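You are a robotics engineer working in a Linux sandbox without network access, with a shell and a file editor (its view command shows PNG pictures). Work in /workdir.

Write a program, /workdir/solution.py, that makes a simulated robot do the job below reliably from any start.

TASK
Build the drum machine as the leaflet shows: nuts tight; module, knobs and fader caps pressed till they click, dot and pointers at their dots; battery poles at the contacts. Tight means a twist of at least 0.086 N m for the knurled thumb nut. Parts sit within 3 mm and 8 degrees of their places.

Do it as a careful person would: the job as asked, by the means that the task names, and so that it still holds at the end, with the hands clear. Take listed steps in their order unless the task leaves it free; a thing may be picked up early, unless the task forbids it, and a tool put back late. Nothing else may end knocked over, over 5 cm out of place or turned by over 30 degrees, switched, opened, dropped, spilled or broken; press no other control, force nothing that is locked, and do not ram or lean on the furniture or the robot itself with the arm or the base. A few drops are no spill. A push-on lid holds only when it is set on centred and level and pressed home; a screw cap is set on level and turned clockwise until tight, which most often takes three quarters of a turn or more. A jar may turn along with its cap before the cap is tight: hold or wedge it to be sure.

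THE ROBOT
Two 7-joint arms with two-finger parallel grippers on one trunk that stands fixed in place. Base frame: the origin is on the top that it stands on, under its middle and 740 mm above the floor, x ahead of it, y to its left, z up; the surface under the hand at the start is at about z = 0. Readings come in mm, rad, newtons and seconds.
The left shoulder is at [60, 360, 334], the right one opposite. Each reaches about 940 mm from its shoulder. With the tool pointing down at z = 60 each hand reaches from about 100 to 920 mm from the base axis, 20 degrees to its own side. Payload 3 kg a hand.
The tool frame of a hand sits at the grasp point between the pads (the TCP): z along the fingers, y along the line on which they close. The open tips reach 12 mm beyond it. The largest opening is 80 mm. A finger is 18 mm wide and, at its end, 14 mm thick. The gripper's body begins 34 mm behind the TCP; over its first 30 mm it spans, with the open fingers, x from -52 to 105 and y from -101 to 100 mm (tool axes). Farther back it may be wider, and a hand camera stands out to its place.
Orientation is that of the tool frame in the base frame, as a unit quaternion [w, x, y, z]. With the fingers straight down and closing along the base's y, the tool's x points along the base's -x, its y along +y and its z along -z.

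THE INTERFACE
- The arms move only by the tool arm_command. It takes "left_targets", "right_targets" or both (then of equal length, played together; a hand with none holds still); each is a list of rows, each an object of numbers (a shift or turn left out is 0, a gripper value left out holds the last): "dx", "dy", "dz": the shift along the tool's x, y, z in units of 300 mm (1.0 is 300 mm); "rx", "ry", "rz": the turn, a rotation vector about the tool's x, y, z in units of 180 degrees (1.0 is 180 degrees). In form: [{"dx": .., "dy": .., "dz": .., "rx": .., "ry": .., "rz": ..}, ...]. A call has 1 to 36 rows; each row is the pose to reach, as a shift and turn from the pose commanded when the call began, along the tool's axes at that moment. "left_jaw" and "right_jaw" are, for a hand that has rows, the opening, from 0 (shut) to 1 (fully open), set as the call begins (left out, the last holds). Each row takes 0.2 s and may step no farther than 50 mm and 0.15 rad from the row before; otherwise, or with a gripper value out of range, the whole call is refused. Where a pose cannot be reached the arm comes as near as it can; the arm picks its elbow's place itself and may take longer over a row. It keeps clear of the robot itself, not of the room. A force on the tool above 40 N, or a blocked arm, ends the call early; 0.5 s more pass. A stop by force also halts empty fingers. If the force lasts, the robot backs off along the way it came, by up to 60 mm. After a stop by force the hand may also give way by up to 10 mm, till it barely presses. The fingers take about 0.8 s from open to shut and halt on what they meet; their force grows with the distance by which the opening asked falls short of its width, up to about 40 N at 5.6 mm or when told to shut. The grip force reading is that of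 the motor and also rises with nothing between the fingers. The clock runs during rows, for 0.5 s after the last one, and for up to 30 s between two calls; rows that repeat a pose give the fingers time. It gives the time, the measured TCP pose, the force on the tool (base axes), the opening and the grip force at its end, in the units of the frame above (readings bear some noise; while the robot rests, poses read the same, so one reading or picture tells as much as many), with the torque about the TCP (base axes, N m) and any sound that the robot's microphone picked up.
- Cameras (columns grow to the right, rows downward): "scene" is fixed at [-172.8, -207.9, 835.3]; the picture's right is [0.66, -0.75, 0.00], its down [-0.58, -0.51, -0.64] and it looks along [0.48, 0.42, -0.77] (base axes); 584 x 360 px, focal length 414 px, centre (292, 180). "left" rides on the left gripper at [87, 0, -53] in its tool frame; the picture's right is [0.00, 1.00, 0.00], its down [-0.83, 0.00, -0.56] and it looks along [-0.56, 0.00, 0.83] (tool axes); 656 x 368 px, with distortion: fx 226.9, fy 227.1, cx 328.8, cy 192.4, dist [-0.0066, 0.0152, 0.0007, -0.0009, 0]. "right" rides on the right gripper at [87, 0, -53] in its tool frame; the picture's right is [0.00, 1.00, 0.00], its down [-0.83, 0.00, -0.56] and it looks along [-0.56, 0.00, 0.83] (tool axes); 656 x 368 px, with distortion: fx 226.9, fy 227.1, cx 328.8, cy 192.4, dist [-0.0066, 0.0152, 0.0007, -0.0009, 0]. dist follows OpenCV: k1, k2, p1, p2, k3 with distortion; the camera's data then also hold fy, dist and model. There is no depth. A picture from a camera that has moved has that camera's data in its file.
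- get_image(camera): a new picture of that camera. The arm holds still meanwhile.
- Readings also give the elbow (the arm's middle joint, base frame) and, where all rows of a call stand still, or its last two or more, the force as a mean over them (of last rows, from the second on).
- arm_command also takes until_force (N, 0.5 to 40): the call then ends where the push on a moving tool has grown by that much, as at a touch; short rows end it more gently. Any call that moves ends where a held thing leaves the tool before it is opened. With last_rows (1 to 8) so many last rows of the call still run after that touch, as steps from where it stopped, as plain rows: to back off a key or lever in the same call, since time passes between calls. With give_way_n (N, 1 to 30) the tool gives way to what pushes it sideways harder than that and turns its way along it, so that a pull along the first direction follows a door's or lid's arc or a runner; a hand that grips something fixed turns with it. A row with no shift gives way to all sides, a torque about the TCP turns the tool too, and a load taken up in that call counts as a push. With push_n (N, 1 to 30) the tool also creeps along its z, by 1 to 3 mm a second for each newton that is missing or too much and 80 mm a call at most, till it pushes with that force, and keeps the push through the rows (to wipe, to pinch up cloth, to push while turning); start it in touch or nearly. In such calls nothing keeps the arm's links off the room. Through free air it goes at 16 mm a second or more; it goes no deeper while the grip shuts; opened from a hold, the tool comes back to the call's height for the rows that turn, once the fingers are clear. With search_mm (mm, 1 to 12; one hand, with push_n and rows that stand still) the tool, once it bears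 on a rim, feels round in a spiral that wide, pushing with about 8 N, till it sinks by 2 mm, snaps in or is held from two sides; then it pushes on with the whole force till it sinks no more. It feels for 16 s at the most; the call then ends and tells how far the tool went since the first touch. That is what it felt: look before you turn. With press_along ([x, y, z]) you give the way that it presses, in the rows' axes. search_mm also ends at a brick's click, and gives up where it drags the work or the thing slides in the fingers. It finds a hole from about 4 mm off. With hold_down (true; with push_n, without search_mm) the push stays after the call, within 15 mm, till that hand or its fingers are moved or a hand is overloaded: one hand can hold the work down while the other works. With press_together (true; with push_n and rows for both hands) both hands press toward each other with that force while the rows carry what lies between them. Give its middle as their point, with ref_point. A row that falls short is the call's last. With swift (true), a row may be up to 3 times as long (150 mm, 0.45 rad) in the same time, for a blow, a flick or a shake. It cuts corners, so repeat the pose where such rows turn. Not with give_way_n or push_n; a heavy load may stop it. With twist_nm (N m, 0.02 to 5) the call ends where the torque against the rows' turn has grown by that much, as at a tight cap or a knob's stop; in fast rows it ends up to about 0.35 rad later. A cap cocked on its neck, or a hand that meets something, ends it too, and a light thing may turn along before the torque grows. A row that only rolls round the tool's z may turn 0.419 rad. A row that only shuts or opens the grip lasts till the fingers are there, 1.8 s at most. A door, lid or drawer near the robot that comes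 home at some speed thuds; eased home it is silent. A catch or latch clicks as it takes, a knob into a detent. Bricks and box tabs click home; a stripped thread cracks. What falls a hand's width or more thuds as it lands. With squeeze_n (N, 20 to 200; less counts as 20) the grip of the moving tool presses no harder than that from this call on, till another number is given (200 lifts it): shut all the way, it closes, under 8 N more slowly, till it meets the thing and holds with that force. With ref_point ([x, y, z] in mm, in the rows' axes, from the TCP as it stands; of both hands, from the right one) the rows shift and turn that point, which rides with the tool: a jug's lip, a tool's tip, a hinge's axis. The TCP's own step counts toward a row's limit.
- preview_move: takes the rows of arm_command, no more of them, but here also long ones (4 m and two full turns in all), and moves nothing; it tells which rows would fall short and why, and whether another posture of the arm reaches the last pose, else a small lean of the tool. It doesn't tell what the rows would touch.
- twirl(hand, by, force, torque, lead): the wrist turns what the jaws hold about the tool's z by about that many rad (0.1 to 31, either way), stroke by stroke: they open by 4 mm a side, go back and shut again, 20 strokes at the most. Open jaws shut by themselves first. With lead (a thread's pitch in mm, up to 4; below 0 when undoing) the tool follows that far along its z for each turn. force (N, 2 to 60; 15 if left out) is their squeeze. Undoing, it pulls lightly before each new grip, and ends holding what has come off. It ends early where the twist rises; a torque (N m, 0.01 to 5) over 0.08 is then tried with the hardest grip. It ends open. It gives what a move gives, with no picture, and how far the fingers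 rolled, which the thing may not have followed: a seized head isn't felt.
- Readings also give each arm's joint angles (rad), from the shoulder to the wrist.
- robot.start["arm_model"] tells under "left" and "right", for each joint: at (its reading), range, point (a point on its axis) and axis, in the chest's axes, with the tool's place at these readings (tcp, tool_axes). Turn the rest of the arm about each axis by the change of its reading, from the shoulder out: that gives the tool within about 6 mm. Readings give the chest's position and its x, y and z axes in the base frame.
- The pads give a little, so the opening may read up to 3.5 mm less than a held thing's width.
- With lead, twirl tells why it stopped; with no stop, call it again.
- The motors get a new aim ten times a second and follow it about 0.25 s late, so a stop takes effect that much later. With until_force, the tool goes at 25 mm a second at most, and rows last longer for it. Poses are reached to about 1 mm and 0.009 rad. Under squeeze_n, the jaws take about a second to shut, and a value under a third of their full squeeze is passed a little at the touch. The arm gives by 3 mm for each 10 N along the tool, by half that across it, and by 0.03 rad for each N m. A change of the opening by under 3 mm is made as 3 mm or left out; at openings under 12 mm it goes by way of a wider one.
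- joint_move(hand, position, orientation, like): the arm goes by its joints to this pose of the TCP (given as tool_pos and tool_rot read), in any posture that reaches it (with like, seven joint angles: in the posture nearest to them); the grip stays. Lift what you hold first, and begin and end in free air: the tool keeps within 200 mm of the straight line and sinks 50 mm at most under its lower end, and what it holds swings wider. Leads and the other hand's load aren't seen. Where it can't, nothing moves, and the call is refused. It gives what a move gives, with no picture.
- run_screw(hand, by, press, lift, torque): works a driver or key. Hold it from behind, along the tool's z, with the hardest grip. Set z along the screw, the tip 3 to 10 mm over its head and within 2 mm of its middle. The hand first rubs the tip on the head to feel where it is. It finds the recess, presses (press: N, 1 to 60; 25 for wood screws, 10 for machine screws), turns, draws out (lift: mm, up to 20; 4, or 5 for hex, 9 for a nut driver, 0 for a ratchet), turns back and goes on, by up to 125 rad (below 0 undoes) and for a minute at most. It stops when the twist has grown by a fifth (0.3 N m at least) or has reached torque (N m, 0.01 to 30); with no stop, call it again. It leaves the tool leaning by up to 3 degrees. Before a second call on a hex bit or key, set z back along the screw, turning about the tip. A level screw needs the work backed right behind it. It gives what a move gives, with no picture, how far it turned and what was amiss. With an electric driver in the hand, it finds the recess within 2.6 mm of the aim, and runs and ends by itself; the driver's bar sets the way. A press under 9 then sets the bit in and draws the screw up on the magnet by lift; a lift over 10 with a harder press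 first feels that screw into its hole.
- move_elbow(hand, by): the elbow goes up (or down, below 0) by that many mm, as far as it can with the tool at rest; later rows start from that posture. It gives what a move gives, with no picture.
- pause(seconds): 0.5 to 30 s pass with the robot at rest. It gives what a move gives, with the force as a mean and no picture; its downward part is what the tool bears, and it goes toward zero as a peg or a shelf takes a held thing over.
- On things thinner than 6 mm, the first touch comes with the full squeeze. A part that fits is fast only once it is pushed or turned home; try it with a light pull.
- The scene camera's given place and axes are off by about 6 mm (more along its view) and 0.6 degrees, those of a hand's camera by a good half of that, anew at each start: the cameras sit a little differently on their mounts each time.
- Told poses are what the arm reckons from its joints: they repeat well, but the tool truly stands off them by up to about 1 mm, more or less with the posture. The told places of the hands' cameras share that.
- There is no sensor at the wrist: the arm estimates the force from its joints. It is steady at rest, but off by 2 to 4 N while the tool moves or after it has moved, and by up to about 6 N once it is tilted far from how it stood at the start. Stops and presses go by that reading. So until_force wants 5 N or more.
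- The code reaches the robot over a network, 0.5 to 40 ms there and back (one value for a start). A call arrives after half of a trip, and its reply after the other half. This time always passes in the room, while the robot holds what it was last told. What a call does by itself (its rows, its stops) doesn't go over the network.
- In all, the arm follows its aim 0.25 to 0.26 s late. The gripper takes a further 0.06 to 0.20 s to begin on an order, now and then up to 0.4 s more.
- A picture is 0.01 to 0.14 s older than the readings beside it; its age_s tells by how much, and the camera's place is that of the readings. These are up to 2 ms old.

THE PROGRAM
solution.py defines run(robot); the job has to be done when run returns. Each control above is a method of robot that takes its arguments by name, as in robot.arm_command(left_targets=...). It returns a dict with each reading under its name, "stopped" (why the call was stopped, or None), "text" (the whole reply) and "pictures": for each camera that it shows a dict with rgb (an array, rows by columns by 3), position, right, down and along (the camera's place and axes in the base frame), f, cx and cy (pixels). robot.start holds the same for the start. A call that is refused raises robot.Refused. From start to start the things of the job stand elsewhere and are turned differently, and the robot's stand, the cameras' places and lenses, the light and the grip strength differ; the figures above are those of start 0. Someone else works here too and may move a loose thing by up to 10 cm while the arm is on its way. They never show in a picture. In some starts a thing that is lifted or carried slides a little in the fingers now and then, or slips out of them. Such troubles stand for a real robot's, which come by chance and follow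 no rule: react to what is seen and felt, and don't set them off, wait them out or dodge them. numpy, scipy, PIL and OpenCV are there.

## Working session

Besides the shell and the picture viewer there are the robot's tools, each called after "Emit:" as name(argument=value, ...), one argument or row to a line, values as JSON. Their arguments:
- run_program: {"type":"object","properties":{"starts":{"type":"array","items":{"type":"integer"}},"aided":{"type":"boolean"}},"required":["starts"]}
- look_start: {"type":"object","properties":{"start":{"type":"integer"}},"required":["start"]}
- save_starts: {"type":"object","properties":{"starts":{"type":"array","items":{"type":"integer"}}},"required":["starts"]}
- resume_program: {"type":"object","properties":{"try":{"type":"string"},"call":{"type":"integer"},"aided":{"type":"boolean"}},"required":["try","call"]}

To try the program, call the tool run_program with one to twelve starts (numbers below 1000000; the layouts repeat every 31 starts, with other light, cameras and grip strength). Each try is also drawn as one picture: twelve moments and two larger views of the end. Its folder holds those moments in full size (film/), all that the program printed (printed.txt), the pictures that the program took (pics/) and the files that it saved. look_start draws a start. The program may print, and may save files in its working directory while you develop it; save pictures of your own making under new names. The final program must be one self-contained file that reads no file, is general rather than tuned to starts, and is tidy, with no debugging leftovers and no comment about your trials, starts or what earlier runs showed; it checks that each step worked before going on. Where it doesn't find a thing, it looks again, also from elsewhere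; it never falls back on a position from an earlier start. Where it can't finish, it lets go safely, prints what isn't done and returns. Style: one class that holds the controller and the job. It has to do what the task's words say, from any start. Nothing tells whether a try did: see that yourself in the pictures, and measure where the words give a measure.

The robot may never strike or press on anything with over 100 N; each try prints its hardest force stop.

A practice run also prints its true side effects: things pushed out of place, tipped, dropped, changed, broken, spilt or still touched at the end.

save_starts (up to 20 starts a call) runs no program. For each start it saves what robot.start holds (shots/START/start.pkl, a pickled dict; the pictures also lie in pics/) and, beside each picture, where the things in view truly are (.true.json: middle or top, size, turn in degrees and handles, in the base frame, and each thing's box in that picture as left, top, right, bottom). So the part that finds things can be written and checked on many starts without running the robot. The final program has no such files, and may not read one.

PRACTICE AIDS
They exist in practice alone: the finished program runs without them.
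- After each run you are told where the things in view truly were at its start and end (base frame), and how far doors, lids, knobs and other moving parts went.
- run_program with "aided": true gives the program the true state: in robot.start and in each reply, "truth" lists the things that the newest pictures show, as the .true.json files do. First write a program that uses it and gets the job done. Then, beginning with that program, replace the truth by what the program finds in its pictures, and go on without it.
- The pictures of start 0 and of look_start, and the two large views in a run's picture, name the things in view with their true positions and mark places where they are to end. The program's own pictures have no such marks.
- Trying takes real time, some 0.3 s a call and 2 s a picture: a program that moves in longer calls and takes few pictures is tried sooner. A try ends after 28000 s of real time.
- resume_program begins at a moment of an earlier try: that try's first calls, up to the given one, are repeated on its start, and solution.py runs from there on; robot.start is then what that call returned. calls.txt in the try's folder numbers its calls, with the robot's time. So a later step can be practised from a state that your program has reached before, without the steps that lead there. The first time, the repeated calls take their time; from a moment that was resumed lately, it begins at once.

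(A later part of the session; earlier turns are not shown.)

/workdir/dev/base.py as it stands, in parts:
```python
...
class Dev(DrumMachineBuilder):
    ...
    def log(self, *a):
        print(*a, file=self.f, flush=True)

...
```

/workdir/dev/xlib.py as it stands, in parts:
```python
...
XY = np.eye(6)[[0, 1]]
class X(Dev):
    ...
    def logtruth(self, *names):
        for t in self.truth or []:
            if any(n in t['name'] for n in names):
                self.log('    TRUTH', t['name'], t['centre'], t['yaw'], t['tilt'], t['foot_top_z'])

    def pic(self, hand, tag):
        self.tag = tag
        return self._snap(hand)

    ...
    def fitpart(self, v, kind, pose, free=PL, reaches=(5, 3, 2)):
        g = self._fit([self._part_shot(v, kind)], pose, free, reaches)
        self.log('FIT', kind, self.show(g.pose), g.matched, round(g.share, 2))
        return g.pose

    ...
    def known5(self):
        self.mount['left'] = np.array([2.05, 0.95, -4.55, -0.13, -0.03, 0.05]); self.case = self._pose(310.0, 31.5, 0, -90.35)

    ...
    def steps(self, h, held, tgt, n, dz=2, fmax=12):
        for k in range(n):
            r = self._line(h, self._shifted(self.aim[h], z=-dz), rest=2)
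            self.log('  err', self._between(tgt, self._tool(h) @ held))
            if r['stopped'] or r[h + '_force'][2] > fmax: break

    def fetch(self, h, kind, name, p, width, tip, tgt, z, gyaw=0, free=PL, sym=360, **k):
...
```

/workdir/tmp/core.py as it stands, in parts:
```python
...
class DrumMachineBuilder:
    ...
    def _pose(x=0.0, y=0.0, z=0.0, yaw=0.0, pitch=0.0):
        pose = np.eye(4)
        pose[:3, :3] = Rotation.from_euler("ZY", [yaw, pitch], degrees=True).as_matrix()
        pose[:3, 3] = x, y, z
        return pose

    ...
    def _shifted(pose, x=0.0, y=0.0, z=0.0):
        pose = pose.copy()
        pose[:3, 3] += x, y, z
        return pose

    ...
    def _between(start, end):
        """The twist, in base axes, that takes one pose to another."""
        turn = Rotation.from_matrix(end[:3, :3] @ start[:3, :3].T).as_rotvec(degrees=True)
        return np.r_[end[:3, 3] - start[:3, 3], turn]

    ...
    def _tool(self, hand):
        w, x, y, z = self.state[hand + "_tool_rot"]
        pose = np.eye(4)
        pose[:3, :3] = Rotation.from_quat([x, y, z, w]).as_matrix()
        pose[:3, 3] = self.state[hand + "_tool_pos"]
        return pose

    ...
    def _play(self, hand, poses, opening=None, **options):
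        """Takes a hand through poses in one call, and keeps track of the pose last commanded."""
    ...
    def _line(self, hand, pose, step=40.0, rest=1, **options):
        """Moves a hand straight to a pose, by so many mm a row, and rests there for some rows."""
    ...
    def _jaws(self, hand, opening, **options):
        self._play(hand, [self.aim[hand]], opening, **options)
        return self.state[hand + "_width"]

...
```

```bash
cd /workdir; cat src/40_vision.py src/45_case.py src/99_run.py; cat build.sh lg.sh
```

```text
    # ------------------------------------------------------------------ pictures and model fits

    def _snap(self, camera):
        picture = self.robot.get_image(camera=camera)["pictures"][camera]
        rgb = picture["rgb"].astype(np.float32)
        view = SimpleNamespace(
            camera=camera, rgb=cv2.GaussianBlur(rgb, (0, 0), 0.6),
            light=cv2.GaussianBlur((rgb / 255) ** GAMMA, (0, 0), 0.6),
            centre=np.array(picture["position"], float),
            axes=np.stack([picture["right"], picture["down"], picture["along"]], 1),
            focal=np.array([picture["f"], picture.get("fy", picture["f"])]),
            middle=np.array([picture["cx"], picture["cy"]]),
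            dist=np.array(picture.get("dist", np.zeros(5)), float), tool=None, width=0.0)
        if camera in HANDS:
            view.tool, view.width = self._tool(camera), self.state[camera + "_width"]
        return view

    def _eye(self, view, mount=None):
        """Place and axes of a view's camera, corrected by how it sits on its mount."""
        mount = self.mount[view.camera] if mount is None else mount
        return view.centre + view.axes @ mount[:3], view.axes @ cv2.Rodrigues(np.radians(mount[3:]))[0]

    def _project(self, view, points, mount=None):
        """Pixels of points; those behind or far beside the camera land far outside the picture."""
        centre, axes = self._eye(view, mount)
        local = (np.asarray(points) - centre) @ axes
        depth = np.maximum(local[..., 2], 1.0)
        x, y = local[..., 0] / depth, local[..., 1] / depth
        k1, k2, p1, p2, k3 = view.dist
        square = np.minimum(x * x + y * y, 3.2)
        gain = 1 + square * (k1 + square * (k2 + square * k3))
        near = square < 3.2
        bent = np.stack([x * gain + near * (2 * p1 * x * y + p2 * (square + 2 * x * x)),
                         y * gain + near * (2 * p2 * x * y + p1 * (square + 2 * y * y))], -1)
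        return np.clip(bent * view.focal + view.middle, -5000, 5000)

    def _backproject(self, view, pixel, height):
        """The point at a height that a pixel shows."""
        (fx, fy), (cx, cy) = view.focal, view.middle
        lens = np.array([[fx, 0, cx], [0, fy, cy], [0, 0, 1]])
        x, y = cv2.undistortPoints(np.array([[pixel]], float), lens, view.dist)[0, 0]
        centre, axes = self._eye(view)
        ray = axes @ [x, y, 1.0]
        return centre + ray * (height - centre[2]) / min(ray[2], -1e-3)

    def _paint(self, view, hulls, grow=0):
        """Mask of the pixels covered by convex point sets."""
        mask = np.zeros(view.rgb.shape[:2], np.uint8)
        for points in hulls:
            pixels = cv2.convexHull(np.round(self._project(view, points) * 8).astype(np.int32))
            cv2.fillConvexPoly(mask, pixels, 1, shift=3)
        if grow:
            mask = cv2.dilate(mask, np.ones((2 * grow + 1,) * 2, np.uint8))
        return mask > 0

    def _hulls(self, kind, pose):
        return [self._apply(pose, self._corners(solid)) for solid in SOLIDS[kind]]

    def _finger_mask(self, view):
        """Pixels hidden by the camera's own fingers."""
        if view.tool is None:
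            return np.zeros(view.rgb.shape[:2], bool)
        pieces = [[(9, 0, 12), (9, 14, 12), (9, 0, -5), (9, 14, -5)],
                  [(9, 8, -5), (9, 15, -5), (11, 10, -22), (11, 27, -22), (11, 10, -45), (11, 27, -45)]]
        return self._paint(view, [
            self._apply(view.tool, [(face * x, side * (y + view.width / 2), z)
                                    for x, y, z in piece for face in (1, -1)])
            for piece in pieces for side in (1, -1)], grow=3)

    @staticmethod
    def _sample(image, pixels):
        pixels = np.asarray(pixels, np.float32)
        return cv2.remap(image, pixels[..., 0], pixels[..., 1], cv2.INTER_LINEAR,
                         borderMode=cv2.BORDER_REPLICATE)

    @staticmethod
    def _lookup(mask, pixels, outside):
        """A mask's values at pixels, and a given value at or beyond the picture's border."""
        column, row = np.moveaxis(np.round(pixels).astype(int), -1, 0)
        within = (column > 2) & (column < mask.shape[1] - 3) & (row > 2) & (row < mask.shape[0] - 3)
        return np.where(within, mask[row * within, column * within], outside)

    def _silhouette(self, view, solids, pose, spacing=1.5):
        """Edge points, in a part's frame, of the outline that its solids have in this view."""
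        eye = self._apply(np.linalg.inv(pose), self._eye(view)[0])
        outlines = []
        for length, width, foot, top, x, y, radius in solids:
            core = self._corners((length - 2 * radius, max(0, width - 2 * radius), foot + radius, top - radius, x, y))
            pixels = self._project(view, self._apply(pose, core)).astype(np.float32)
            order = cv2.convexHull(pixels, clockwise=True, returnPoints=False)[:, 0]
            rows = self._along(core[order], spacing, margin=1.0 if width else 0.0)
            out = np.cross(rows[:, :3] - eye, rows[:, 3:])
            rows[:, :3] += radius * out / np.linalg.norm(out, axis=1, keepdims=True)
            outlines.append(rows)
        if len(solids) > 1:
            flat = [self._project(view, self._apply(pose, self._corners(solid))) for solid in solids]
            hulls = [cv2.convexHull(pixels.astype(np.float32)) for pixels in flat]
            for index, rows in enumerate(outlines):
                outlines[index] = rows[[
                    all(cv2.pointPolygonTest(hull, pixel, True) < -1 for hull in hulls[:index] + hulls[index + 1:])
                    for pixel in self._project(view, self._apply(pose, rows[:, :3])).tolist()]]
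        return np.vstack(outlines)

    def _edge_hits(self, view, image, pose, edges, reach, hidden, mount):
        """Searches across each model edge for the step in the picture that belongs to it.

        In an image of one channel the inner side has to be the brighter one; in a colour image
        the step is sought between the colours on its two sides.
        """
        pixels = self._project(view, self._apply(pose, edges[:, :3]), mount)
        way = self._project(view, self._apply(pose, edges[:, :3] + 0.2 * edges[:, 3:]), mount) - pixels
        way /= np.linalg.norm(way, axis=1, keepdims=True) + 1e-9
        out = np.c_[-way[:, 1], way[:, 0]]
        offsets = np.arange(-reach - 1.5, reach + 1.51, 0.25)
        across = pixels[:, None] + offsets[:, None] * out[:, None]
        profile = sum(self._sample(image, across + step * way[:, None]) for step in (-1, 0, 1)) / 3
        level = profile.reshape(len(profile), -1).mean(1) + 0.004
        profile = (profile.T * 255 / GAMMA * level ** (1 / GAMMA - 1)).T
        if profile.ndim == 3:
            contrast = profile[:, :4].mean(1) - profile[:, -4:].mean(1)
            contrast /= np.linalg.norm(contrast, axis=1, keepdims=True) + 1e-6
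            profile = np.einsum("nkc,nc->nk", profile, contrast)
        fall = profile[:, :-8] - profile[:, 8:]
        best = fall.argmax(1)
        peak = np.clip(best, 2, fall.shape[1] - 3)
        before, top, after = (fall[np.arange(len(peak)), peak + step] for step in (-2, 0, 2))
        offset = offsets[4 + peak] + 0.25 * (before - after) / np.minimum(before - 2 * top + after, -1e-3)
        visible = ~self._lookup(hidden, pixels, True)
        return SimpleNamespace(edges=edges, pixels=pixels + offset[:, None] * out, out=out, visible=visible,
                               good=visible & (best == peak) & (top > 7))

    def _fit(self, shots, pose, freedoms, reaches, mount=None, stiffness=0.0):
        """Fits a pose, and a camera's mount if one is given, to the edges in some pictures.

        A shot is (view, image, function giving the model's edges for a pose, hidden pixels), and
        the freedoms are twists. Returns the pose, the mount and the share of edges that match.
        """
        freedoms = np.array(freedoms, float).reshape(-1, 6)
        count = len(freedoms)
        values = np.zeros(count + (0 if mount is None else 6))
        prior = np.r_[np.full(count, stiffness), [0.1] * 3, [1.0] * 3][:len(values)] + 1e-3

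        def unpack(values):
            return (self._twisted(pose, values[:count] @ freedoms),
                    None if mount is None else mount + values[count:])

        def misses(values):
            placed, seat = unpack(values)
            return np.concatenate([
                ((self._project(shot[0], self._apply(placed, hit.edges[hit.good, :3]), seat)
                  - hit.pixels[hit.good]) * hit.out[hit.good]).sum(1) for shot, hit in zip(shots, hits)])

        for reach in reaches:
            placed, seat = unpack(values)
            hits = [self._edge_hits(view, image, placed, edges(placed), reach, hidden, seat)
                    for view, image, edges, hidden in shots]
            for _ in range(3):
                miss = misses(values)
                slope = np.stack([(misses(values + step) - miss) / 0.01 for step in 0.01 * np.eye(len(values))], 1)
                weight = 1 / (1 + (miss / max(0.5, reach / 4)) ** 2)
                values = values - np.linalg.solve((slope.T * weight) @ slope + np.diag(prior),
                                                  (slope.T * weight) @ miss + prior * values)
        matched = int((np.abs(misses(values)) < 1.0).sum())
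        placed, seat = unpack(values)
        return SimpleNamespace(pose=placed, mount=seat, matched=matched,
                               share=matched / max(1, sum(hit.visible.sum() for hit in hits)))


    # ------------------------------------------------------------------ models to fit

    def _part_shot(self, view, kind, hide=()):
        hidden = self._finger_mask(view) | self._paint(view, hide, grow=2)
        if kind == "plate":
            return view, view.light.min(2), lambda pose: self._plate_edges(view, pose), hidden
        return view, view.light, lambda pose: self._silhouette(view, SOLIDS[kind], pose), hidden

    def _plate_edges(self, view, pose):
        """The plate's printed dots, and those edges of its face that hide their own walls."""
        top = SOLIDS["plate"][0][3]
        openings = [self._ring(32.2, 32.2, x, y, top) for x, y in SWITCHES]
        openings += [self._ring(5.3, 60.3, x, 0.0, top) for x in FADERS]
        rows = np.vstack([self._along(self._ring(*SOLIDS["plate"][0][:2], z=top), 4.0, margin=2.0)]
                         + [self._along(ring[::-1], 2.5, margin=1.0) for ring in openings]
                         + [self._along(self._ring(8.4, 0, x, y, top)[::-1], 2.0) for x, y in SHAFTS])
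        toward = self._apply(np.linalg.inv(pose), self._eye(view)[0]) - rows[:, :3]
        rows = rows[toward[:, 0] * rows[:, 4] < toward[:, 1] * rows[:, 3]]
        return np.vstack([rows] + [self._along(self._ring(4.1, 0, x, 82.75, top)[::-2], 2.0) for x, _ in SHAFTS])

    def _board_edges(self):
        """Outlines of the bright things on the case's board."""
        rings = [self._ring(15.7, 15.7, x, y, 30.3) for x, y in SWITCHES]
        rings += [self._ring(9.4, 71.4, x, 0.0, 32.7) for x in FADERS]
        rings.append(self._ring(37.6, 17.7, *SOCKET, 21.6))
        straight = [self._along(ring, 3.0, margin=2.0) for ring in rings]
        round_ = [self._along(self._ring(15.1, 0, x, y, 30.3), 3.0) for x, y in SHAFTS]
        return np.vstack(straight + round_)

    def _case_shots(self, view, hide=()):
        hidden = self._finger_mask(view) | self._paint(view, hide, grow=2)
        board = self._board_edges()
        return [(view, view.light, lambda pose: self._silhouette(view, SOLIDS["case"], pose, 4.0), hidden),
                (view, view.light[..., 0].copy(), lambda pose: board, hidden)]

def run(robot):
    DrumMachineBuilder(robot).build()
#!/bin/bash
# ./build.sh            -> final solution.py ; ./build.sh dev/x.py -> practice build with logging
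cd /workdir
if [ -z "$1" ]; then cat src/[0-9]*.py > solution.py; else cat src/[0-9]*.py dev/base.py "$@" > solution.py; fi
cat src/[0-9]*.py > tmp/core.py
python3 -m py_compile solution.py && wc -l solution.py
#!/bin/bash
# last (or given) run's log without joints/torques
d=$(ls -d /workdir/runs/${1:-}*_* | tail -1); echo $d
sed -E "s/ q\[[^]]*\]//; s/'(left|right)_targets': /n/; s/'(left|right)_jaw'/jaw/; s/arm_c //; s/ r[0-9]+\.[0-9]//; s/; the commanded pose is now the measured one//g" $d/log.txt
```

```bash
cd /workdir; cat dev/base.py dev/xlib.py; cat tmp/off.py; cat tmp/pfit.py; cat tmp/m3.py
```

```text
import pickle, time, traceback
np.set_printoptions(precision=2, suppress=True, linewidth=220)


class Spy:
    def __init__(self, robot):
        self.inner = robot

    def __getattr__(self, name):
        return getattr(self.inner, name)

    def get_image(self, **k):
        self.last = self.inner.get_image(**k)
        return self.last


class Dev(DrumMachineBuilder):
    def __init__(self, robot):
        self.f = open('log.txt', 'w'); self.pics = []; self.tag = ''; self.t0 = time.time(); self.ncall = 0
        self.truth = robot.start.get('truth')
        super().__init__(Spy(robot))

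    def log(self, *a):
        print(*a, file=self.f, flush=True)

    def show(self, pose):
        tilt = np.degrees(np.arccos(np.clip(abs(pose[2, 2]), 0, 1)))
        return f"{pose[:3, 3]} y{self._yaw(pose):.1f} t{tilt:.1f}"

    def _call(self, control, **arguments):
        t = time.time()
        hand = arguments.get('hand') or ('left' if 'left_targets' in arguments else 'right')
        opts = {k: (len(v) if k.endswith('targets') else (round(v * 80, 1) if k.endswith('jaw') else v)) for k, v in arguments.items() if k not in ('hand', 'orientation', 'like', 'position')}
        try:
            r = super()._call(control, **arguments)
        except self.Trouble as e:
            self.log('   REFUSED', control, opts, e); raise
        self.ncall += 1
        extra = ' | '.join(l for l in r['text'].split('\n') if not l.startswith(('left_', 'right_', 'chest', 'clock', 'left joints', 'right joints', 'truth')))
        self.log(f"  #{self.ncall} {control[:5]} {hand[0]} {opts} -> {self.show(self._tool(hand))} F{r[hand+'_force']} T{r[hand+'_torque']} w{r[hand+'_width']} g{r[hand+'_grip_force']} q{self._joints(hand)} t{r['clock']:.0f} r{time.time()-t:.1f}", ('STOP ' + str(r['stopped'])) if r['stopped'] else '', extra)
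        return r

    def _snap(self, camera):
        view = super()._snap(camera)
        self.ncall += 1
        self.truth = self.robot.last.get('truth')
        keep = SimpleNamespace(**vars(view)); keep.rgb = self.robot.last['pictures'][camera]['rgb']; keep.tag = self.tag; keep.truth = self.truth
        keep.mount = self.mount[camera].copy(); keep.case = self.case
        keep.joints = {h: self._joints(h) for h in HANDS}; keep.tools = {h: self._tool(h) for h in HANDS}
        view.index = keep.index = len(self.pics)
        self.log(f"  #{self.ncall} pic {len(self.pics)} {camera} {self.tag}")
        self.pics.append(keep)
        return view

    def save(self):
        pickle.dump(self.pics, open('pics.pkl', 'wb'))

    def main(self):
        self.build()


def run(robot):
    job = JOB(robot)
    try:
        job.main()
    except Exception:
        job.log(traceback.format_exc()); print(traceback.format_exc()[-600:])
    finally:
        job.log('real time', round(time.time() - job.t0), 'cpu', round(time.process_time()), 'calls', job.ncall)
        job.save()


JOB = Dev


PL = np.eye(6)[[0, 1, 5]]
XY = np.eye(6)[[0, 1]]


class X(Dev):
    def go(self, hand, pose):
        qs = self._solve(hand, pose)
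        cost = self._strain(hand, qs) + 0.05 * np.abs(qs - self._joints(hand)).sum(1)
        return self._swing(hand, pose, qs[cost.argmin()])

    def true(self, name, k=0):
        t = [t for t in self.truth if name in t['name']][k]
        return self._pose(t['centre'][0], t['centre'][1], 0, t['yaw'])

    def logtruth(self, *names):
        for t in self.truth or []:
            if any(n in t['name'] for n in names):
                self.log('    TRUTH', t['name'], t['centre'], t['yaw'], t['tilt'], t['foot_top_z'])

    def pic(self, hand, tag):
        self.tag = tag
        return self._snap(hand)

    def calib(self, hand, case, yaws):
        E = self._board_edges(); shots = []
        for yaw, z in yaws:
            self.go(hand, self._down(case[0, 3], case[1, 3], z, yaw))
            v = self.pic(hand, 'calib'); shots.append((v, v.rgb[..., 0].copy(), lambda p: E, self._finger_mask(v)))
        f = self._fit(shots, case, PL, [8, 6, 4, 3, 2, 2], np.zeros(6))
        self.mount[hand], self.case = f.mount, f.pose
        self.log('CAL', hand, self.show(f.pose), f.mount.tolist(), f.share)

    def fitpart(self, v, kind, pose, free=PL, reaches=(5, 3, 2)):
        g = self._fit([self._part_shot(v, kind)], pose, free, reaches)
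        self.log('FIT', kind, self.show(g.pose), g.matched, round(g.share, 2))
        return g.pose

    def fitcase(self, v, hide=()):
        g = self._fit(self._case_shots(v, hide), self.case, PL, [4, 2, 2])
        self.log('FIT case', self.show(g.pose), g.matched, round(g.share, 2))
        return g.pose

    def known5(self):
        self.mount['left'] = np.array([2.05, 0.95, -4.55, -0.13, -0.03, 0.05]); self.case = self._pose(310.0, 31.5, 0, -90.35)

    def grab(self, h, kind, p, width, tip, gyaw=0, free=PL, squeeze=None):
        p0 = p
        self.go(h, p @ self._down(0, 0, 120, gyaw))
        self._line(h, p @ self._down(0, 0, 55, gyaw), opening=min(80, width + 20))
        p = self.fitpart(self.pic(h, kind + ' hover'), kind, p, free)
        self._line(h, p @ self._down(0, 0, TIP + tip, gyaw))
        self.pic(h, kind + ' before grip')
        self._jaws(h, 0, **({'squeeze_n': squeeze} if squeeze else {}))
        v = self.pic(h, kind + ' gripped')
        held = np.linalg.inv(self._tool(h)) @ p; held[1, 3] = 0
        self._line(h, self._shifted(self.aim[h], z=80))
        if self.state[h + '_width'] < 2: raise self.Trouble('lost')
        self.pic(h, kind + ' lifted')
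        return held

    def bring(self, h, kind, held, tgt, z):
        r = self.go(h, self._shifted(tgt @ np.linalg.inv(held), z=60))
        if r['stopped']: raise self.Trouble('lost')
        self._line(h, self._shifted(tgt @ np.linalg.inv(held), z=z + 10))
        self.pic(h, kind + ' over seat')
        self._line(h, self._shifted(tgt @ np.linalg.inv(held), z=z))
        self.log('  err', self._between(tgt, self._tool(h) @ held))

    def steps(self, h, held, tgt, n, dz=2, fmax=12):
        for k in range(n):
            r = self._line(h, self._shifted(self.aim[h], z=-dz), rest=2)
            self.log('  err', self._between(tgt, self._tool(h) @ held))
            if r['stopped'] or r[h + '_force'][2] > fmax: break

    def fetch(self, h, kind, name, p, width, tip, tgt, z, gyaw=0, free=PL, sym=360, **k):
        for _ in range(3):
            try:
                held = self.grab(h, kind, p, width, tip, gyaw, free, **k)
                self.bring(h, kind, held, tgt, z)
                return held
            except self.Trouble:
                self._line(h, self._shifted(self.aim[h], z=60), opening=80)
                self.pic(h, 'lost')
                ts = [t for t in self.truth if name in t['name']]
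                t = min(ts, key=lambda t: np.hypot(*(np.array(t['centre'][:2]) - self._tool(h)[:2, 3])))
                self.log('LOST', t)
                y0 = self._yaw(p)
                p = self._pose(*t['centre'][:2], 0, y0 if sym == 0 else y0 + (t['yaw'] - y0 + sym / 2) % sym - sym / 2)

    def preview(self, h, pose):
        tw = self._between(self.aim[h], pose).reshape(2, 3) @ self.aim[h][:3, :3] / [[300.], [180.]]
        t = time.time()
        r = self.robot.preview_move(**{h + '_targets': [dict(zip(("dx", "dy", "dz", "rx", "ry", "rz"), tw.ravel().tolist()))]})
        self.log('PREVIEW', h, self.show(pose), r['text'][-230:].split('(row 1:')[-1], round(time.time() - t, 1))
import sys,pickle,numpy as np,cv2
sys.path.insert(0,'/workdir/tmp')
from types import SimpleNamespace as NS
from core import *
from mont import mont
np.set_printoptions(precision=2, suppress=True, linewidth=220)
def builder(start=5,cls=DrumMachineBuilder):
    st=pickle.load(open(f'/workdir/shots/{start}/start.pkl','rb'))
    return cls(NS(start=st))
def blur(v):
    w=NS(**vars(v)); w.raw=v.rgb; w.rgb=cv2.GaussianBlur(v.rgb.astype(np.float32),(0,0),.6); w.light=cv2.GaussianBlur((v.rgb.astype(np.float32)/255)**2.2,(0,0),.6); return w
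def views(run):
    import glob
    d=glob.glob(f'/workdir/runs/{int(run):03d}_*')[0]
    return [blur(v) for v in pickle.load(open(d+'/pics.pkl','rb'))]
def oldview(p):
    T=np.eye(4); T[:3,3],T[:3,:3]=p[p['cam']+'_pose']
    return blur(NS(camera=p['cam'],rgb=p['rgb'],centre=np.array(p['position'],float),axes=np.stack([p['right'],p['down'],p['along']],1),focal=np.array([p['f'],p.get('fy',p['f'])]),middle=np.array([p['cx'],p['cy']]),dist=np.array(p.get('dist',np.zeros(5))),tool=T,width=p[p['cam']+'_w'],tag=p['tag']))
def gam(im,g=0.65): return (255*(np.clip(im,0,255)/255.)**g).astype(np.uint8)
def crop(b,v,centre,half=40,s=5,pts=(),g=.65,mount=None):
    u=b._project(v,centre,mount); x0,y0=u-half
    M=np.array([[s,0,-x0*s],[0,s,-y0*s]],float)
    im=np.ascontiguousarray(gam(cv2.warpAffine(v.raw,M,(int(2*half*s),)*2,flags=cv2.INTER_CUBIC),g)[...,::-1])
    for P,col in pts:
        for q in (b._project(v,P,mount) if P.shape[1]==3 else P): cv2.circle(im,(int(round((q[0]-x0)*s)),int(round((q[1]-y0)*s))),1,col,-1)
    return im
def ortho(b,v,pose,box,s=4,z=0,g=.65):
    x0,x1,y0,y1=box
    X,Y=np.meshgrid(x0+(np.arange(int((x1-x0)*s))+.5)/s,y1-(np.arange(int((y1-y0)*s))+.5)/s)
    uv=b._project(v,b._apply(pose,np.stack([X,Y,np.full_like(X,z)],-1))).astype(np.float32)
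    return np.ascontiguousarray(gam(cv2.remap(v.raw,uv[...,0],uv[...,1],cv2.INTER_CUBIC),g)[...,::-1])
def sh(b,p): return f"{p[:3,3]} y{b._yaw(p):.2f} t{np.degrees(np.arccos(min(1,abs(p[2,2])))):.1f}"
from off import *
from scipy.optimize import least_squares
def pfit(b,D,items,reaches=(4,3,2,2),fixed=(),verbose=True,prior=0.02):
    """items: list of (view, image, fn(d,view,pose)->edges, posefn(d), mountfn(d), hidden). Edge selection frozen per reach via fn returning (edges, keep)."""
    keys=[k for k in D if k not in fixed]; D=dict(D)
    w00=np.array([D[k] for k in keys],float); pw=np.array([0.02 if k[0] in "xyam" else prior for k in keys])
    for reach in reaches:
        H=[]
        for v,img,fn,pf,mf,hid in items:
            E,keep=fn(D,v,pf(D),None); h=b._edge_hits(v,img,pf(D),E,reach,hid,mf(D)); h.keep=keep; H.append(h)
        def res(w):
            d=dict(D); d.update(zip(keys,w)); out=[]
            for (v,img,fn,pf,mf,hid),h in zip(items,H):
                E,_=fn(d,v,pf(d),h.keep)
                out.append(((b._project(v,b._apply(pf(d),E[h.good,:3]),mf(d))-h.pixels[h.good])*h.out[h.good]).sum(1)+d.get('bias',0))
            return np.concatenate(out+[(np.array(w)-w00)*pw])
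        w0=np.array([D[k] for k in keys],float)
        s=least_squares(res,w0,loss='cauchy',f_scale=max(.4,reach/6),max_nfev=12,diff_step=None); D.update(zip(keys,s.x))
    if verbose: print(len(s.fun),'med',round(np.median(abs(s.fun)),3),{k:round(float(x),2) for k,x in D.items()})
    return D,H
def seg(ring,n,m):
    rows=[]
    for a,c in zip(ring,np.roll(ring,-1,0)):
        L=np.linalg.norm(c-a); w=(c-a)/L; t=m+(np.arange(n)+.5)/n*(L-2*m); rows.append(np.c_[a+t[:,None]*w,np.tile(w,(n,1))])
    return np.vstack(rows)
def silfn(b,solfn,sp=1.5):
    def fn(d,v,pose,keep):
        sol=solfn(d); eye=b._apply(np.linalg.inv(pose),b._eye(v)[0])
        cores=[b._corners((l-2*r,(w-2*r) if w else 0,f+r,t-r,x,y)) for l,w,f,t,x,y,r in sol]
        first=keep is None
        if first:
            S=[]
            for c in cores:
                o=cv2.convexHull(b._project(v,b._apply(pose,c)).astype(np.float32),clockwise=True,returnPoints=False)[:,0]; s=[]
                for a,e in zip(o,np.roll(o,-1)):
                    L=np.linalg.norm(c[a]-c[e]); m=1 if len(c)==8 else 0; n=max(1,int((L-2*m)/sp))
                    s+=[(a,e,(m+(i+.5)*(L-2*m)/n)/L) for i in range(n)]
                S.append(np.array(s))
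            keep=[S,None]
        R=[]
        for c,s,so in zip(cores,keep[0],sol):
            a,e=c[s[:,0].astype(int)],c[s[:,1].astype(int)]; p=a+(e-a)*s[:,2:]; w=(e-a)/np.linalg.norm(e-a,axis=1,keepdims=True)
            o=np.cross(p-eye,w); R.append(np.c_[p+so[6]*o/np.linalg.norm(o,axis=1,keepdims=True),w])
        if first:
            hs=[cv2.convexHull(b._project(v,b._apply(pose,b._corners(so))).astype(np.float32)) for so in sol]
            keep[1]=np.concatenate([[all(cv2.pointPolygonTest(h,px,True)<-1 for h in hs[:i]+hs[i+1:]) for px in b._project(v,b._apply(pose,r[:,:3])).tolist()] for i,r in enumerate(R)])
        return np.vstack(R)[keep[1]],keep
    return fn
def overlay(b,D,item,h,centre=None,half=45,s=3):
    v=item[0]; P=b._project(v,b._apply(item[3](D),h.edges[:,:3]),item[4](D)); ok=h.good&(np.linalg.norm(h.pixels-P,axis=1)<1)
    if centre is None:
        im=cv2.resize(gam(v.raw,.8)[...,::-1],None,fx=s,fy=s,interpolation=cv2.INTER_CUBIC)
        for q,g in zip(P[h.visible],ok[h.visible]): cv2.circle(im,tuple(int(round(c)) for c in (q+.5)*s-.5),1,(255,0,255) if g else (0,0,255),-1)
        return im
    return crop(b,v,b._apply(item[3](D),centre),half,s,[(P[ok],(255,0,255)),(P[h.visible&~ok],(0,0,255))],mount=item[4](D))
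from off import *
V=views(sys.argv[1]); cols=int(sys.argv[2]); sc=float(sys.argv[3]); idx=[int(a) for a in sys.argv[4:]]
mont([np.ascontiguousarray(gam(V[k].raw,.75)[::-1,::-1,::-1]) for k in idx],'/workdir/tmp/a.png',cols,sc,[f"{k} {V[k].tag}" for k in idx])
```

```bash
cd /workdir; cat dev/e7.py dev/e8.py dev/e9.py; ./lg.sh 019 | tail -50; ./lg.sh 020
```

```text
class E(X):
    def main(self):
        self.known5(); h = 'right'
        self.mount[h] = np.array([-1.98, .72, -2.86, .25, .24, -.19]); self.case = self._pose(310.65, 30.3, 0, -90.14)
        p = self._pose(275, 324.6, 0, -35.3); kind = 'plate'
        g = lambda z: self._down(*HANDLE, z, 180)
        p = self.fitpart(self.pic(h, 'plate high'), kind, p)
        self._line(h, p @ g(55), opening=36)
        p = self.fitpart(self.pic(h, 'plate hover'), kind, p)
        self._line(h, p @ g(17.5))
        self._jaws(h, 0)
        p = self.fitpart(self.pic(h, 'plate gripped'), kind, p, np.eye(6))
        held = np.linalg.inv(self._tool(h)) @ p
        self._line(h, self._shifted(self.aim[h], z=35), step=20)
        tgt = self.case @ self._pose(0, 0, 36)
        r = self._line(h, self._shifted(self.aim[h], 40, 0, 35), step=20)
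        if not r['stopped']:
            r = self._line(h, self._shifted(tgt @ np.linalg.inv(held), z=34), step=30)
        if r['stopped']:
            self.pic(h, 'lost'); self.pic('scene', 'lost'); return
        for z in (22, 19):
            q = self.fitpart(self.pic(h, 'plate over'), kind, self._tool(h) @ held, np.eye(6), (8, 5, 3, 2)); self.log('  slid', self._between(self._tool(h) @ held, q))
            held = np.linalg.inv(self._tool(h)) @ q
            self._line(h, self._shifted(tgt @ np.linalg.inv(held), z=z))
            self.log('  err', self._between(tgt, self._tool(h) @ held))
        self.steps(h, held, tgt, 12, fmax=6)
        q = self.fitpart(self.pic(h, 'plate down'), kind, self._tool(h) @ held, np.eye(6)); self.logtruth('plate', 'case')
        self._jaws(h, 26)
        self._line(h, self._shifted(self.aim[h], z=60))
        self._jaws(h, 80)
        v = self.pic(h, 'plate left'); self.logtruth('plate', 'case')
        self.fitpart(v, kind, q, np.eye(6)); self.fitcase(v)


JOB = E


class E(X):
    def main(self):
        self.known5(); h = 'right'
        self.mount[h] = np.array([-1.98, .72, -2.86, .25, .24, -.19]); self.case = self._pose(311.0, 30.2, 0, -90.15)
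        self._line(h, self._shifted(self.aim[h], z=40))
        for yaw in (0, 90, 180):
            self.go(h, self._down(430, -140, 70, yaw)); self.pic(h, 'parts')
        kind = 'nut'
        p = self._pose(375, -163, 0, 90)
        tgt = self.case @ self._pose(92, 75, 40, 180)
        held = self.fetch(h, kind, 'nut', p, 17.4, 3, tgt, 11, free=XY, sym=0)
        v = self.pic(h, 'nut near')
        q = self.fitpart(v, 'plate', self.case @ self._pose(0, 0, 36))
        self.steps(h, held, tgt, 6, fmax=5)
        self.pic(h, 'nut on stud'); self.logtruth('nut')
        for k in range(3):
            r = self._call('twirl', hand=h, by=31, torque=0.13, lead=0.8)
            self.log({k: v for k, v in r.items() if not k.startswith(('left', 'right', 'chest', 'truth', 'text', 'pic'))})
            self.aim[h] = self._tool(h)
            self.pic(h, 'nut twirled'); self.log([t for t in self.truth if 'nut' in t['name'] and t['centre'][2] > 20])
            if 'twist' in r['text']: break
        self._line(h, self._shifted(self.aim[h], z=40))
        self.pic(h, 'nut left')


JOB = E


class E(X):
    def nut(self, h):
        self.pic(h, 'nut'); self.log([(t['name'][-4:], t['centre'], t['yaw']) for t in self.truth if ('nut' in t['name'] and t['centre'][2] > 20) or 'case' in t['name']])

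    def main(self):
        self.known5(); h = 'right'
        self._line(h, self._down(385.3, -62.2, 54, 62))
        self._jaws(h, 0)
        for k in range(14):
            self._line(h, self._twisted(self.aim[h], np.array([0, 0, 0, 0, 0, -5.])), rest=2)
            self.nut(h)


JOB = E
  #4 joint r {} -> [ 429.8 -139.9   69.8] y90.0 t0.2 F[0.4, 0.6, -0.7] T[-0.09, 0.18, -0.05] w80.0 g0.1 t250  
  #5 pic 1 right parts
  #6 joint r {} -> [ 429.9 -140.4   70.2] y-179.9 t0.3 F[1.2, 0.1, 0.2] T[-0.18, 0.09, -0.02] w80.0 g0.2 t253  
  #7 pic 2 right parts
  #8 joint r {} -> [ 374.9 -162.9  120. ] y89.8 t0.2 F[2.5, -1.7, -0.8] T[0.05, 0.18, -0.07] w80.0 g0.0 t256  
  #9 r {n3, jaw: 37.4} -> [ 374.8 -163.    54.9] y89.8 t0.2 F[0.0, -0.4, -0.5] T[-0.02, -0.07, 0.07] w37.5 g0.0 t257  
  #10 pic 3 right nut hover
FIT nut [ 375.19 -163.12    0.  ] y90.0 t0.0 23 0.61
  #11 r {n3} -> [ 374.9 -163.3   14.8] y90.0 t0.2 F[0.9, -1.6, -0.5] T[0.06, 0.09, 0.03] w37.5 g0.2 t258  
  #12 pic 4 right nut before grip
  #13 r {n1, jaw: 0.0} -> [ 374.9 -163.3   14.7] y90.0 t0.2 F[0.7, -1.6, -0.7] T[0.06, 0.07, 0.02] w16.6 g31.7 t259  
  #14 pic 5 right nut gripped
  #15 r {n3} -> [ 374.8 -163.2   94.8] y89.8 t0.2 F[1.8, -1.3, -0.7] T[0.01, 0.17, -0.04] w16.6 g31.6 t260  
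  #16 pic 6 right nut lifted
  #17 joint r {} -> [385.2 -62.2 114.5] y90.0 t0.2 F[0.6, -0.4, -1.4] T[0.08, -0.05, 0.03] w16.6 g32.1 t262  
  #18 r {n2} -> [385.6 -62.5  75.7] y90.0 t0.3 F[1.1, -1.8, -0.6] T[0.15, 0.07, 0.04] w16.6 g32.2 t263  
  #19 pic 7 right nut over seat
  #20 r {n2} -> [385.5 -62.4  65.7] y90.0 t0.2 F[0.0, -0.7, 0.2] T[0.02, -0.02, 0.0] w16.6 g31.9 t264  
  err [-0.26 -0.22 11.   -0.    0.    0.15]
  #21 pic 8 right nut near
FIT plate [310.71  29.43  36.  ] y-89.9 t0.0 233 0.84
  #22 r {n3} -> [385.6 -62.6  63.8] y90.0 t0.2 F[0.4, -0.3, -0.5] T[0.0, 0.01, 0.04] w16.6 g31.9 t265  
  err [-0.16 -0.42  9.1  -0.    0.    0.15]
  #23 r {n3} -> [385.6 -62.2  61.7] y90.0 t0.2 F[-0.1, 0.0, 0.5] T[0.02, 0.02, 0.04] w16.6 g31.7 t266  
  err [-0.16 -0.02  7.   -0.    0.    0.15]
  #24 r {n3} -> [385.5 -62.3  60.5] y90.0 t0.2 F[-1.1, 0.0, 3.0] T[0.03, 0.08, 0.05] w16.6 g32.2 t267  
  err [-0.26 -0.12  5.8  -0.    0.    0.15]
  #25 r {n3} -> [385.3 -62.6  58.2] y90.0 t0.2 F[-1.5, 0.4, 1.5] T[-0.03, 0.11, 0.06] w16.6 g32.4 t268  
  err [-0.46 -0.42  3.5  -0.    0.    0.15]
  #26 r {n3} -> [385.3 -62.6  58.2] y90.0 t0.2 F[-4.8, -0.9, 6.2] T[-0.04, 0.13, 0.05] w16.6 g31.9 t269  
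  err [-0.46 -0.42  3.5  -0.    0.    0.15]
  #27 pic 9 right nut on stud
    TRUTH knurled thumb nut [315.0, -161.0, 6.0] 88.0 0 [0.0, 12.0]
    TRUTH knurled thumb nut [281.0, -261.0, 6.0] 92.0 0 [0.0, 12.0]
    TRUTH knurled thumb nut [385.0, -62.0, 50.0] 127.0 0 [44.0, 56.0]
  #28 twirl r {'by': 31, 'torque': 0.13, 'lead': 0.8} -> [385.6 -62.3  57.6] y-100.7 t0.5 F[1.0, 0.3, 0.2] T[-0.03, 0.04, -0.08] w27.8 g0.1 t330  fingers rolled: 19.024 | strokes: 7
{'stopped': None, 'clock': 330.0, 'fingers rolled': 19.024, 'strokes': 7}
  #29 pic 10 right nut twirled
[{'name': 'knurled thumb nut', 'centre': [386.0, -62.0, 47.0], 'size': [18.0, 17.0, 12.0], 'yaw': 116.0, 'tilt': 0, 'foot_top_z': [41.0, 53.0]}]
  #30 twirl r {'by': 31, 'torque': 0.13, 'lead': 0.8} -> [385.3 -62.   57.6] y-100.9 t0.7 F[0.4, -0.7, -0.8] T[0.03, 0.08, 0.0] w27.6 g0.0 t390  fingers rolled: 15.708 | strokes: 6
{'stopped': None, 'clock': 389.7, 'fingers rolled': 15.708, 'strokes': 6}
  #31 pic 11 right nut twirled
[{'name': 'knurled thumb nut', 'centre': [385.0, -62.0, 45.0], 'size': [18.0, 17.0, 12.0], 'yaw': -65.0, 'tilt': 0, 'foot_top_z': [39.0, 51.0]}]
  #32 twirl r {'by': 31, 'torque': 0.13, 'lead': 0.8} -> [384.9 -62.6  57.7] y62.0 t0.4 F[-0.2, -0.1, 0.6] T[-0.02, 0.02, -0.12] w26.9 g0.0 t422 STOP the twist at the wrist rose to the torque asked for fingers rolled: 3.211 | strokes: 4 | stopped: the twist at the wrist rose to the torque asked for
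{'stopped': 'the twist at the wrist rose to the torque asked for', 'clock': 421.9, 'fingers rolled': 3.211, 'strokes': 4}
  #33 pic 12 right nut twirled
[{'name': 'knurled thumb nut', 'centre': [385.0, -62.0, 45.0], 'size': [18.0, 17.0, 12.0], 'yaw': 107.0, 'tilt': 0, 'foot_top_z': [39.0, 51.0]}]
  #34 r {n2} -> [384.8 -62.5  97.9] y62.0 t0.4 F[0.9, -1.0, -0.6] T[0.12, 0.06, -0.2] w26.9 g0.1 t423  
  #35 pic 13 right nut left
real time 354 cpu 1 calls 35
/workdir/runs/020_start5
  #1 r {n3} -> [384.9 -62.3  53.9] y61.8 t0.3 F[1.3, -1.6, 0.8] T[0.12, 0.18, -0.09] w26.9 g0.0 t424  
  #2 r {n1, jaw: 0.0} -> [385.1 -62.4  53.9] y61.8 t0.2 F[2.5, -1.8, 0.7] T[0.08, 0.18, -0.12] w16.8 g32.1 t425  
  #3 r {n3} -> [385.1 -62.4  53.9] y57.4 t0.2 F[1.0, -2.5, 2.8] T[0.1, 0.02, 0.19] w16.8 g32.3 t426  
  #4 pic 0 right nut
[('case', [311.0, 30.0, 26.0], -90.0), (' nut', [385.0, -62.0, 45.0], 102.0)]
  #5 r {n3} -> [385.1 -62.3  53.9] y52.5 t0.3 F[0.7, -2.4, 0.3] T[0.3, 0.11, 0.04] w16.8 g31.4 t428  
  #6 pic 1 right nut
[('case', [311.0, 30.0, 26.0], -90.0), (' nut', [385.0, -62.0, 45.0], 99.0)]
  #7 r {n3} -> [385.2 -62.3  53.9] y47.2 t0.2 F[1.5, -2.3, 0.0] T[0.23, 0.04, 0.1] w17.0 g31.5 t429  
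  #8 pic 2 right nut
[('case', [311.0, 30.0, 26.0], -90.0), (' nut', [385.0, -62.0, 45.0], 99.0)]
  #9 r {n3} -> [385.2 -62.3  53.9] y42.3 t0.3 F[1.0, -1.9, 0.3] T[0.24, 0.19, 0.04] w17.0 g31.9 t430  
  #10 pic 3 right nut
[('case', [311.0, 30.0, 26.0], -90.0), (' nut', [385.0, -62.0, 45.0], 99.0)]
  #11 r {n3} -> [385.3 -62.3  53.9] y36.9 t0.3 F[1.3, -1.8, 0.3] T[0.25, 0.14, -0.05] w16.8 g32.2 t431  
  #12 pic 4 right nut
[('case', [311.0, 30.0, 26.0], -90.0), (' nut', [385.0, -62.0, 45.0], 99.0)]
  #13 r {n3} -> [385.3 -62.3  53.9] y31.9 t0.3 F[-0.1, -1.0, 1.0] T[-0.01, 0.05, -0.07] w16.6 g31.8 t432  
  #14 pic 5 right nut
[('case', [311.0, 30.0, 26.0], -90.0), (' nut', [385.0, -62.0, 45.0], 99.0)]
  #15 r {n3} -> [385.3 -62.3  53.9] y27.3 t0.2 F[1.8, -2.3, 0.8] T[0.18, 0.3, 0.01] w16.6 g32.1 t433  
  #16 pic 6 right nut
[('case', [311.0, 30.0, 26.0], -90.0), (' nut', [385.0, -62.0, 45.0], 99.0)]
  #17 r {n3} -> [385.3 -62.4  53.9] y22.4 t0.2 F[-0.4, 0.4, 1.0] T[-0.26, -0.02, 0.11] w16.6 g31.5 t434  
  #18 pic 7 right nut
[('case', [311.0, 30.0, 26.0], -90.0), (' nut', [385.0, -62.0, 45.0], 97.0)]
  #19 r {n3} -> [385.3 -62.4  53.8] y17.2 t0.2 F[-0.2, -1.8, 1.6] T[-0.08, 0.05, 0.14] w16.6 g32.1 t436  
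  #20 pic 8 right nut
[('case', [311.0, 30.0, 26.0], -90.0), (' nut', [385.0, -62.0, 45.0], 94.0)]
  #21 r {n3} -> [385.4 -62.4  53.8] y12.2 t0.0 F[0.1, -0.1, -0.3] T[0.0, -0.02, 0.08] w16.8 g32.1 t437  
  #22 pic 9 right nut
[('case', [311.0, 30.0, 26.0], -90.0), (' nut', [385.0, -62.0, 45.0], 94.0)]
  #23 r {n3} -> [385.4 -62.5  53.8] y7.3 t0.0 F[-0.5, -0.7, -0.6] T[0.05, 0.0, 0.06] w17.0 g31.8 t438  
  #24 pic 10 right nut
[('case', [311.0, 30.0, 26.0], -90.0), (' nut', [385.0, -62.0, 45.0], 93.0)]
  #25 r {n3} -> [385.4 -62.5  53.8] y2.3 t0.0 F[-0.2, 0.2, 0.3] T[-0.27, 0.0, 0.04] w17.0 g32.1 t439  
  #26 pic 11 right nut
[('case', [311.0, 30.0, 26.0], -90.0), (' nut', [385.0, -62.0, 45.0], 93.0)]
  #27 r {n3} -> [385.3 -62.5  53.8] y-2.7 t0.0 F[0.8, -1.4, -0.7] T[0.09, 0.11, 0.05] w17.0 g32.0 t440  
  #28 pic 12 right nut
[('case', [311.0, 30.0, 26.0], -90.0), (' nut', [385.0, -62.0, 45.0], 93.0)]
  #29 r {n3} -> [385.4 -62.6  53.9] y-8.0 t0.0 F[2.3, -1.1, -0.5] T[0.21, 0.19, -0.13] w16.8 g32.0 t442  
  #30 pic 13 right nut
[('case', [311.0, 30.0, 26.0], -90.0), (' nut', [385.0, -62.0, 45.0], 93.0)]
real time 65 cpu 1 calls 30
```

View /workdir/start0/pics/000_scene.png

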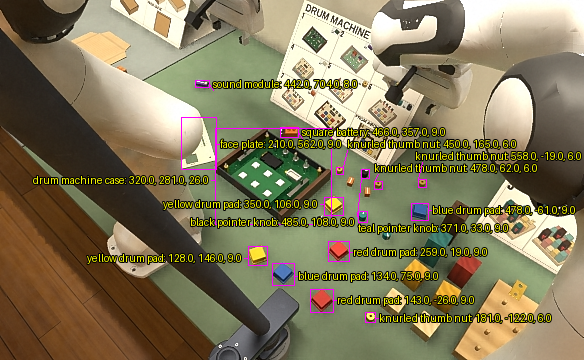

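```bash
cd /workdir; sed -i "s/np.array(\[2.05, 0.95, -4.55, -0.13, -0.03, 0.05\]); self.case = self._pose(310.0, 31.5, 0, -90.35)/np.array([2.3, 0.55, -3.6, -0.12, -0.08, 0.06]); self.mount['right'] = np.array([-2.06, 0.26, -2.13, 0.26, 0.27, -0.21]); self.case = self._pose(311.0, 30.2, 0, -90.15)/" dev/xlib.py
cat > dev/e10.py <<'EOF'


class E(X):
    def press(self, h, n):
        r = self._play(h, [self.aim[h]] * 10, push_n=n)
        return 'snap' in r['text'] or 'click' in r['text']

    def main(self):
        self.known5(); h = 'right'
        self._line(h, self._shifted(self.aim[h], z=40))
        kind = 'knob'
        p = self._pose(481, 4, 0, 19)
        tgt = self.case @ self._pose(18, 68, 40)
        held = self.fetch(h, kind, 'knob', p, 18.3, 5, tgt, 15, gyaw=180, free=XY, sym=360)
        v = self.pic(h, 'knob near')
        q = self.fitpart(v, 'plate', self.case @ self._pose(0, 0, 36))
        self.steps(h, held, tgt, 8, fmax=5)
        self.pic(h, 'knob on'); self.logtruth('knob')
        for n in (10, 15, 20, 25, 30):
            s = self.press(h, n); self.log('  err', self._between(tgt, self._tool(h) @ held))
            if s: break
        self.pic(h, 'knob pressed'); self.logtruth('knob')
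        self._jaws(h, 26)
        self._line(h, self._shifted(self.aim[h], z=40))
        self.pic(h, 'knob left'); self.logtruth('knob')
        self._line(h, self._shifted(self.aim[h], z=30))
        kind = 'cap'
        p = self._pose(423, -154, 0, -64 + 180)
        tgt = self.case @ self._pose(87, 12, 40, 180)
        held = self.fetch(h, kind, 'cap', p, 13, 3, tgt, 12, gyaw=0, sym=180)
        v = self.pic(h, 'cap near')
        q = self.fitpart(v, 'plate', self.case @ self._pose(0, 0, 36))
        self.steps(h, held, tgt, 8, fmax=5)
        self.pic(h, 'cap on'); self.logtruth('cap')
        for n in (10, 15, 20, 25, 30):
            s = self.press(h, n); self.log('  err', self._between(tgt, self._tool(h) @ held))
            if s: break
        self.pic(h, 'cap pressed'); self.logtruth('cap')
        self._jaws(h, 22)
        self._line(h, self._shifted(self.aim[h], z=40))
        self.pic(h, 'cap left'); self.logtruth('cap')


JOB = E
EOF
./build.sh dev/xlib.py dev/e10.py
```

```text
675 solution.py
```

Emit:
resume_program(
  try="019_start5",
  call=302,
  aided=true,
)

```text
start 5: the program ran to its end; ended at 481 s after 59 calls; force stops 0; side effects: none; picture: runs/021_start5/film.png
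truly, at the start (base frame, mm): drum machine case middle [310.0, 31.0, 26.0], turned -90.0 degrees; square battery middle [477.0, 198.0, 9.0], turned 57.0 degrees; red drum pad middle [259.0, -200.0, 9.0], turned -8.0 degrees; blue drum pad middle [153.0, -231.0, 9.0], turned 45.0 degrees; yellow drum pad middle [148.0, -18.0, 9.0], turned 89.0 degrees; blue drum pad middle [235.0, -140.0, 9.0], turned 112.0 degrees; yellow drum pad middle [344.0, -243.0, 9.0], turned -2.0 degrees; red drum pad middle [527.0, -225.0, 9.0], turned 11.0 degrees; face plate middle [275.0, 324.0, 9.0], turned -35.0 degrees; sound module middle [539.0, 363.0, 8.0], turned -86.0 degrees; knurled thumb nut middle [315.0, -161.0, 6.0], turned 88.0 degrees; knurled thumb nut middle [536.0, -362.0, 6.0], turned 61.0 degrees; knurled thumb nut middle [281.0, -261.0, 6.0], turned 92.0 degrees; knurled thumb nut middle [375.0, -163.0, 6.0], turned 127.0 degrees; black pointer knob middle [481.0, 4.0, 9.0], turned 19.0 degrees; teal pointer knob middle [451.0, -274.0, 9.0], turned 102.0 degrees
truly, at the end (base frame, mm): drum machine case middle [311.0, 30.0, 26.0], turned -90.0 degrees; red drum pad middle [293.0, -12.0, 37.0], turned 0.0 degrees; blue drum pad middle [153.0, -231.0, 9.0], turned 45.0 degrees; yellow drum pad middle [293.0, 30.0, 37.0], turned 90.0 degrees; blue drum pad middle [293.0, 73.0, 37.0], turned 90.0 degrees; yellow drum pad middle [246.0, -12.0, 37.0], turned 0.0 degrees; red drum pad middle [247.0, 74.0, 37.0], turned 0.0 degrees; face plate middle [311.0, 30.0, 45.0], turned -90.0 degrees; knurled thumb nut middle [315.0, -161.0, 6.0], turned 88.0 degrees; knurled thumb nut middle [281.0, -261.0, 6.0], turned 92.0 degrees; knurled thumb nut middle [385.0,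 -62.0, 45.0], turned 107.0 degrees; black pointer knob middle [379.0, 12.0, 49.0], turned -90.0 degrees; black pointer knob middle [461.0, -60.0, 9.0], turned -101.0 degrees; fader cap middle [322.0, -57.0, 47.0], turned -90.0 degrees; fader cap middle [491.0, -148.0, 7.0], turned -97.0 degrees; drum machine leaflet middle [637.0, 35.0, 133.0], turned -90.0 degrees
truly, parts that move: flat card box right lid wing turns from 90 (shut) to 0 (open) degrees: 0 at the start, 0 to 0 on the way, 0 at the end
```

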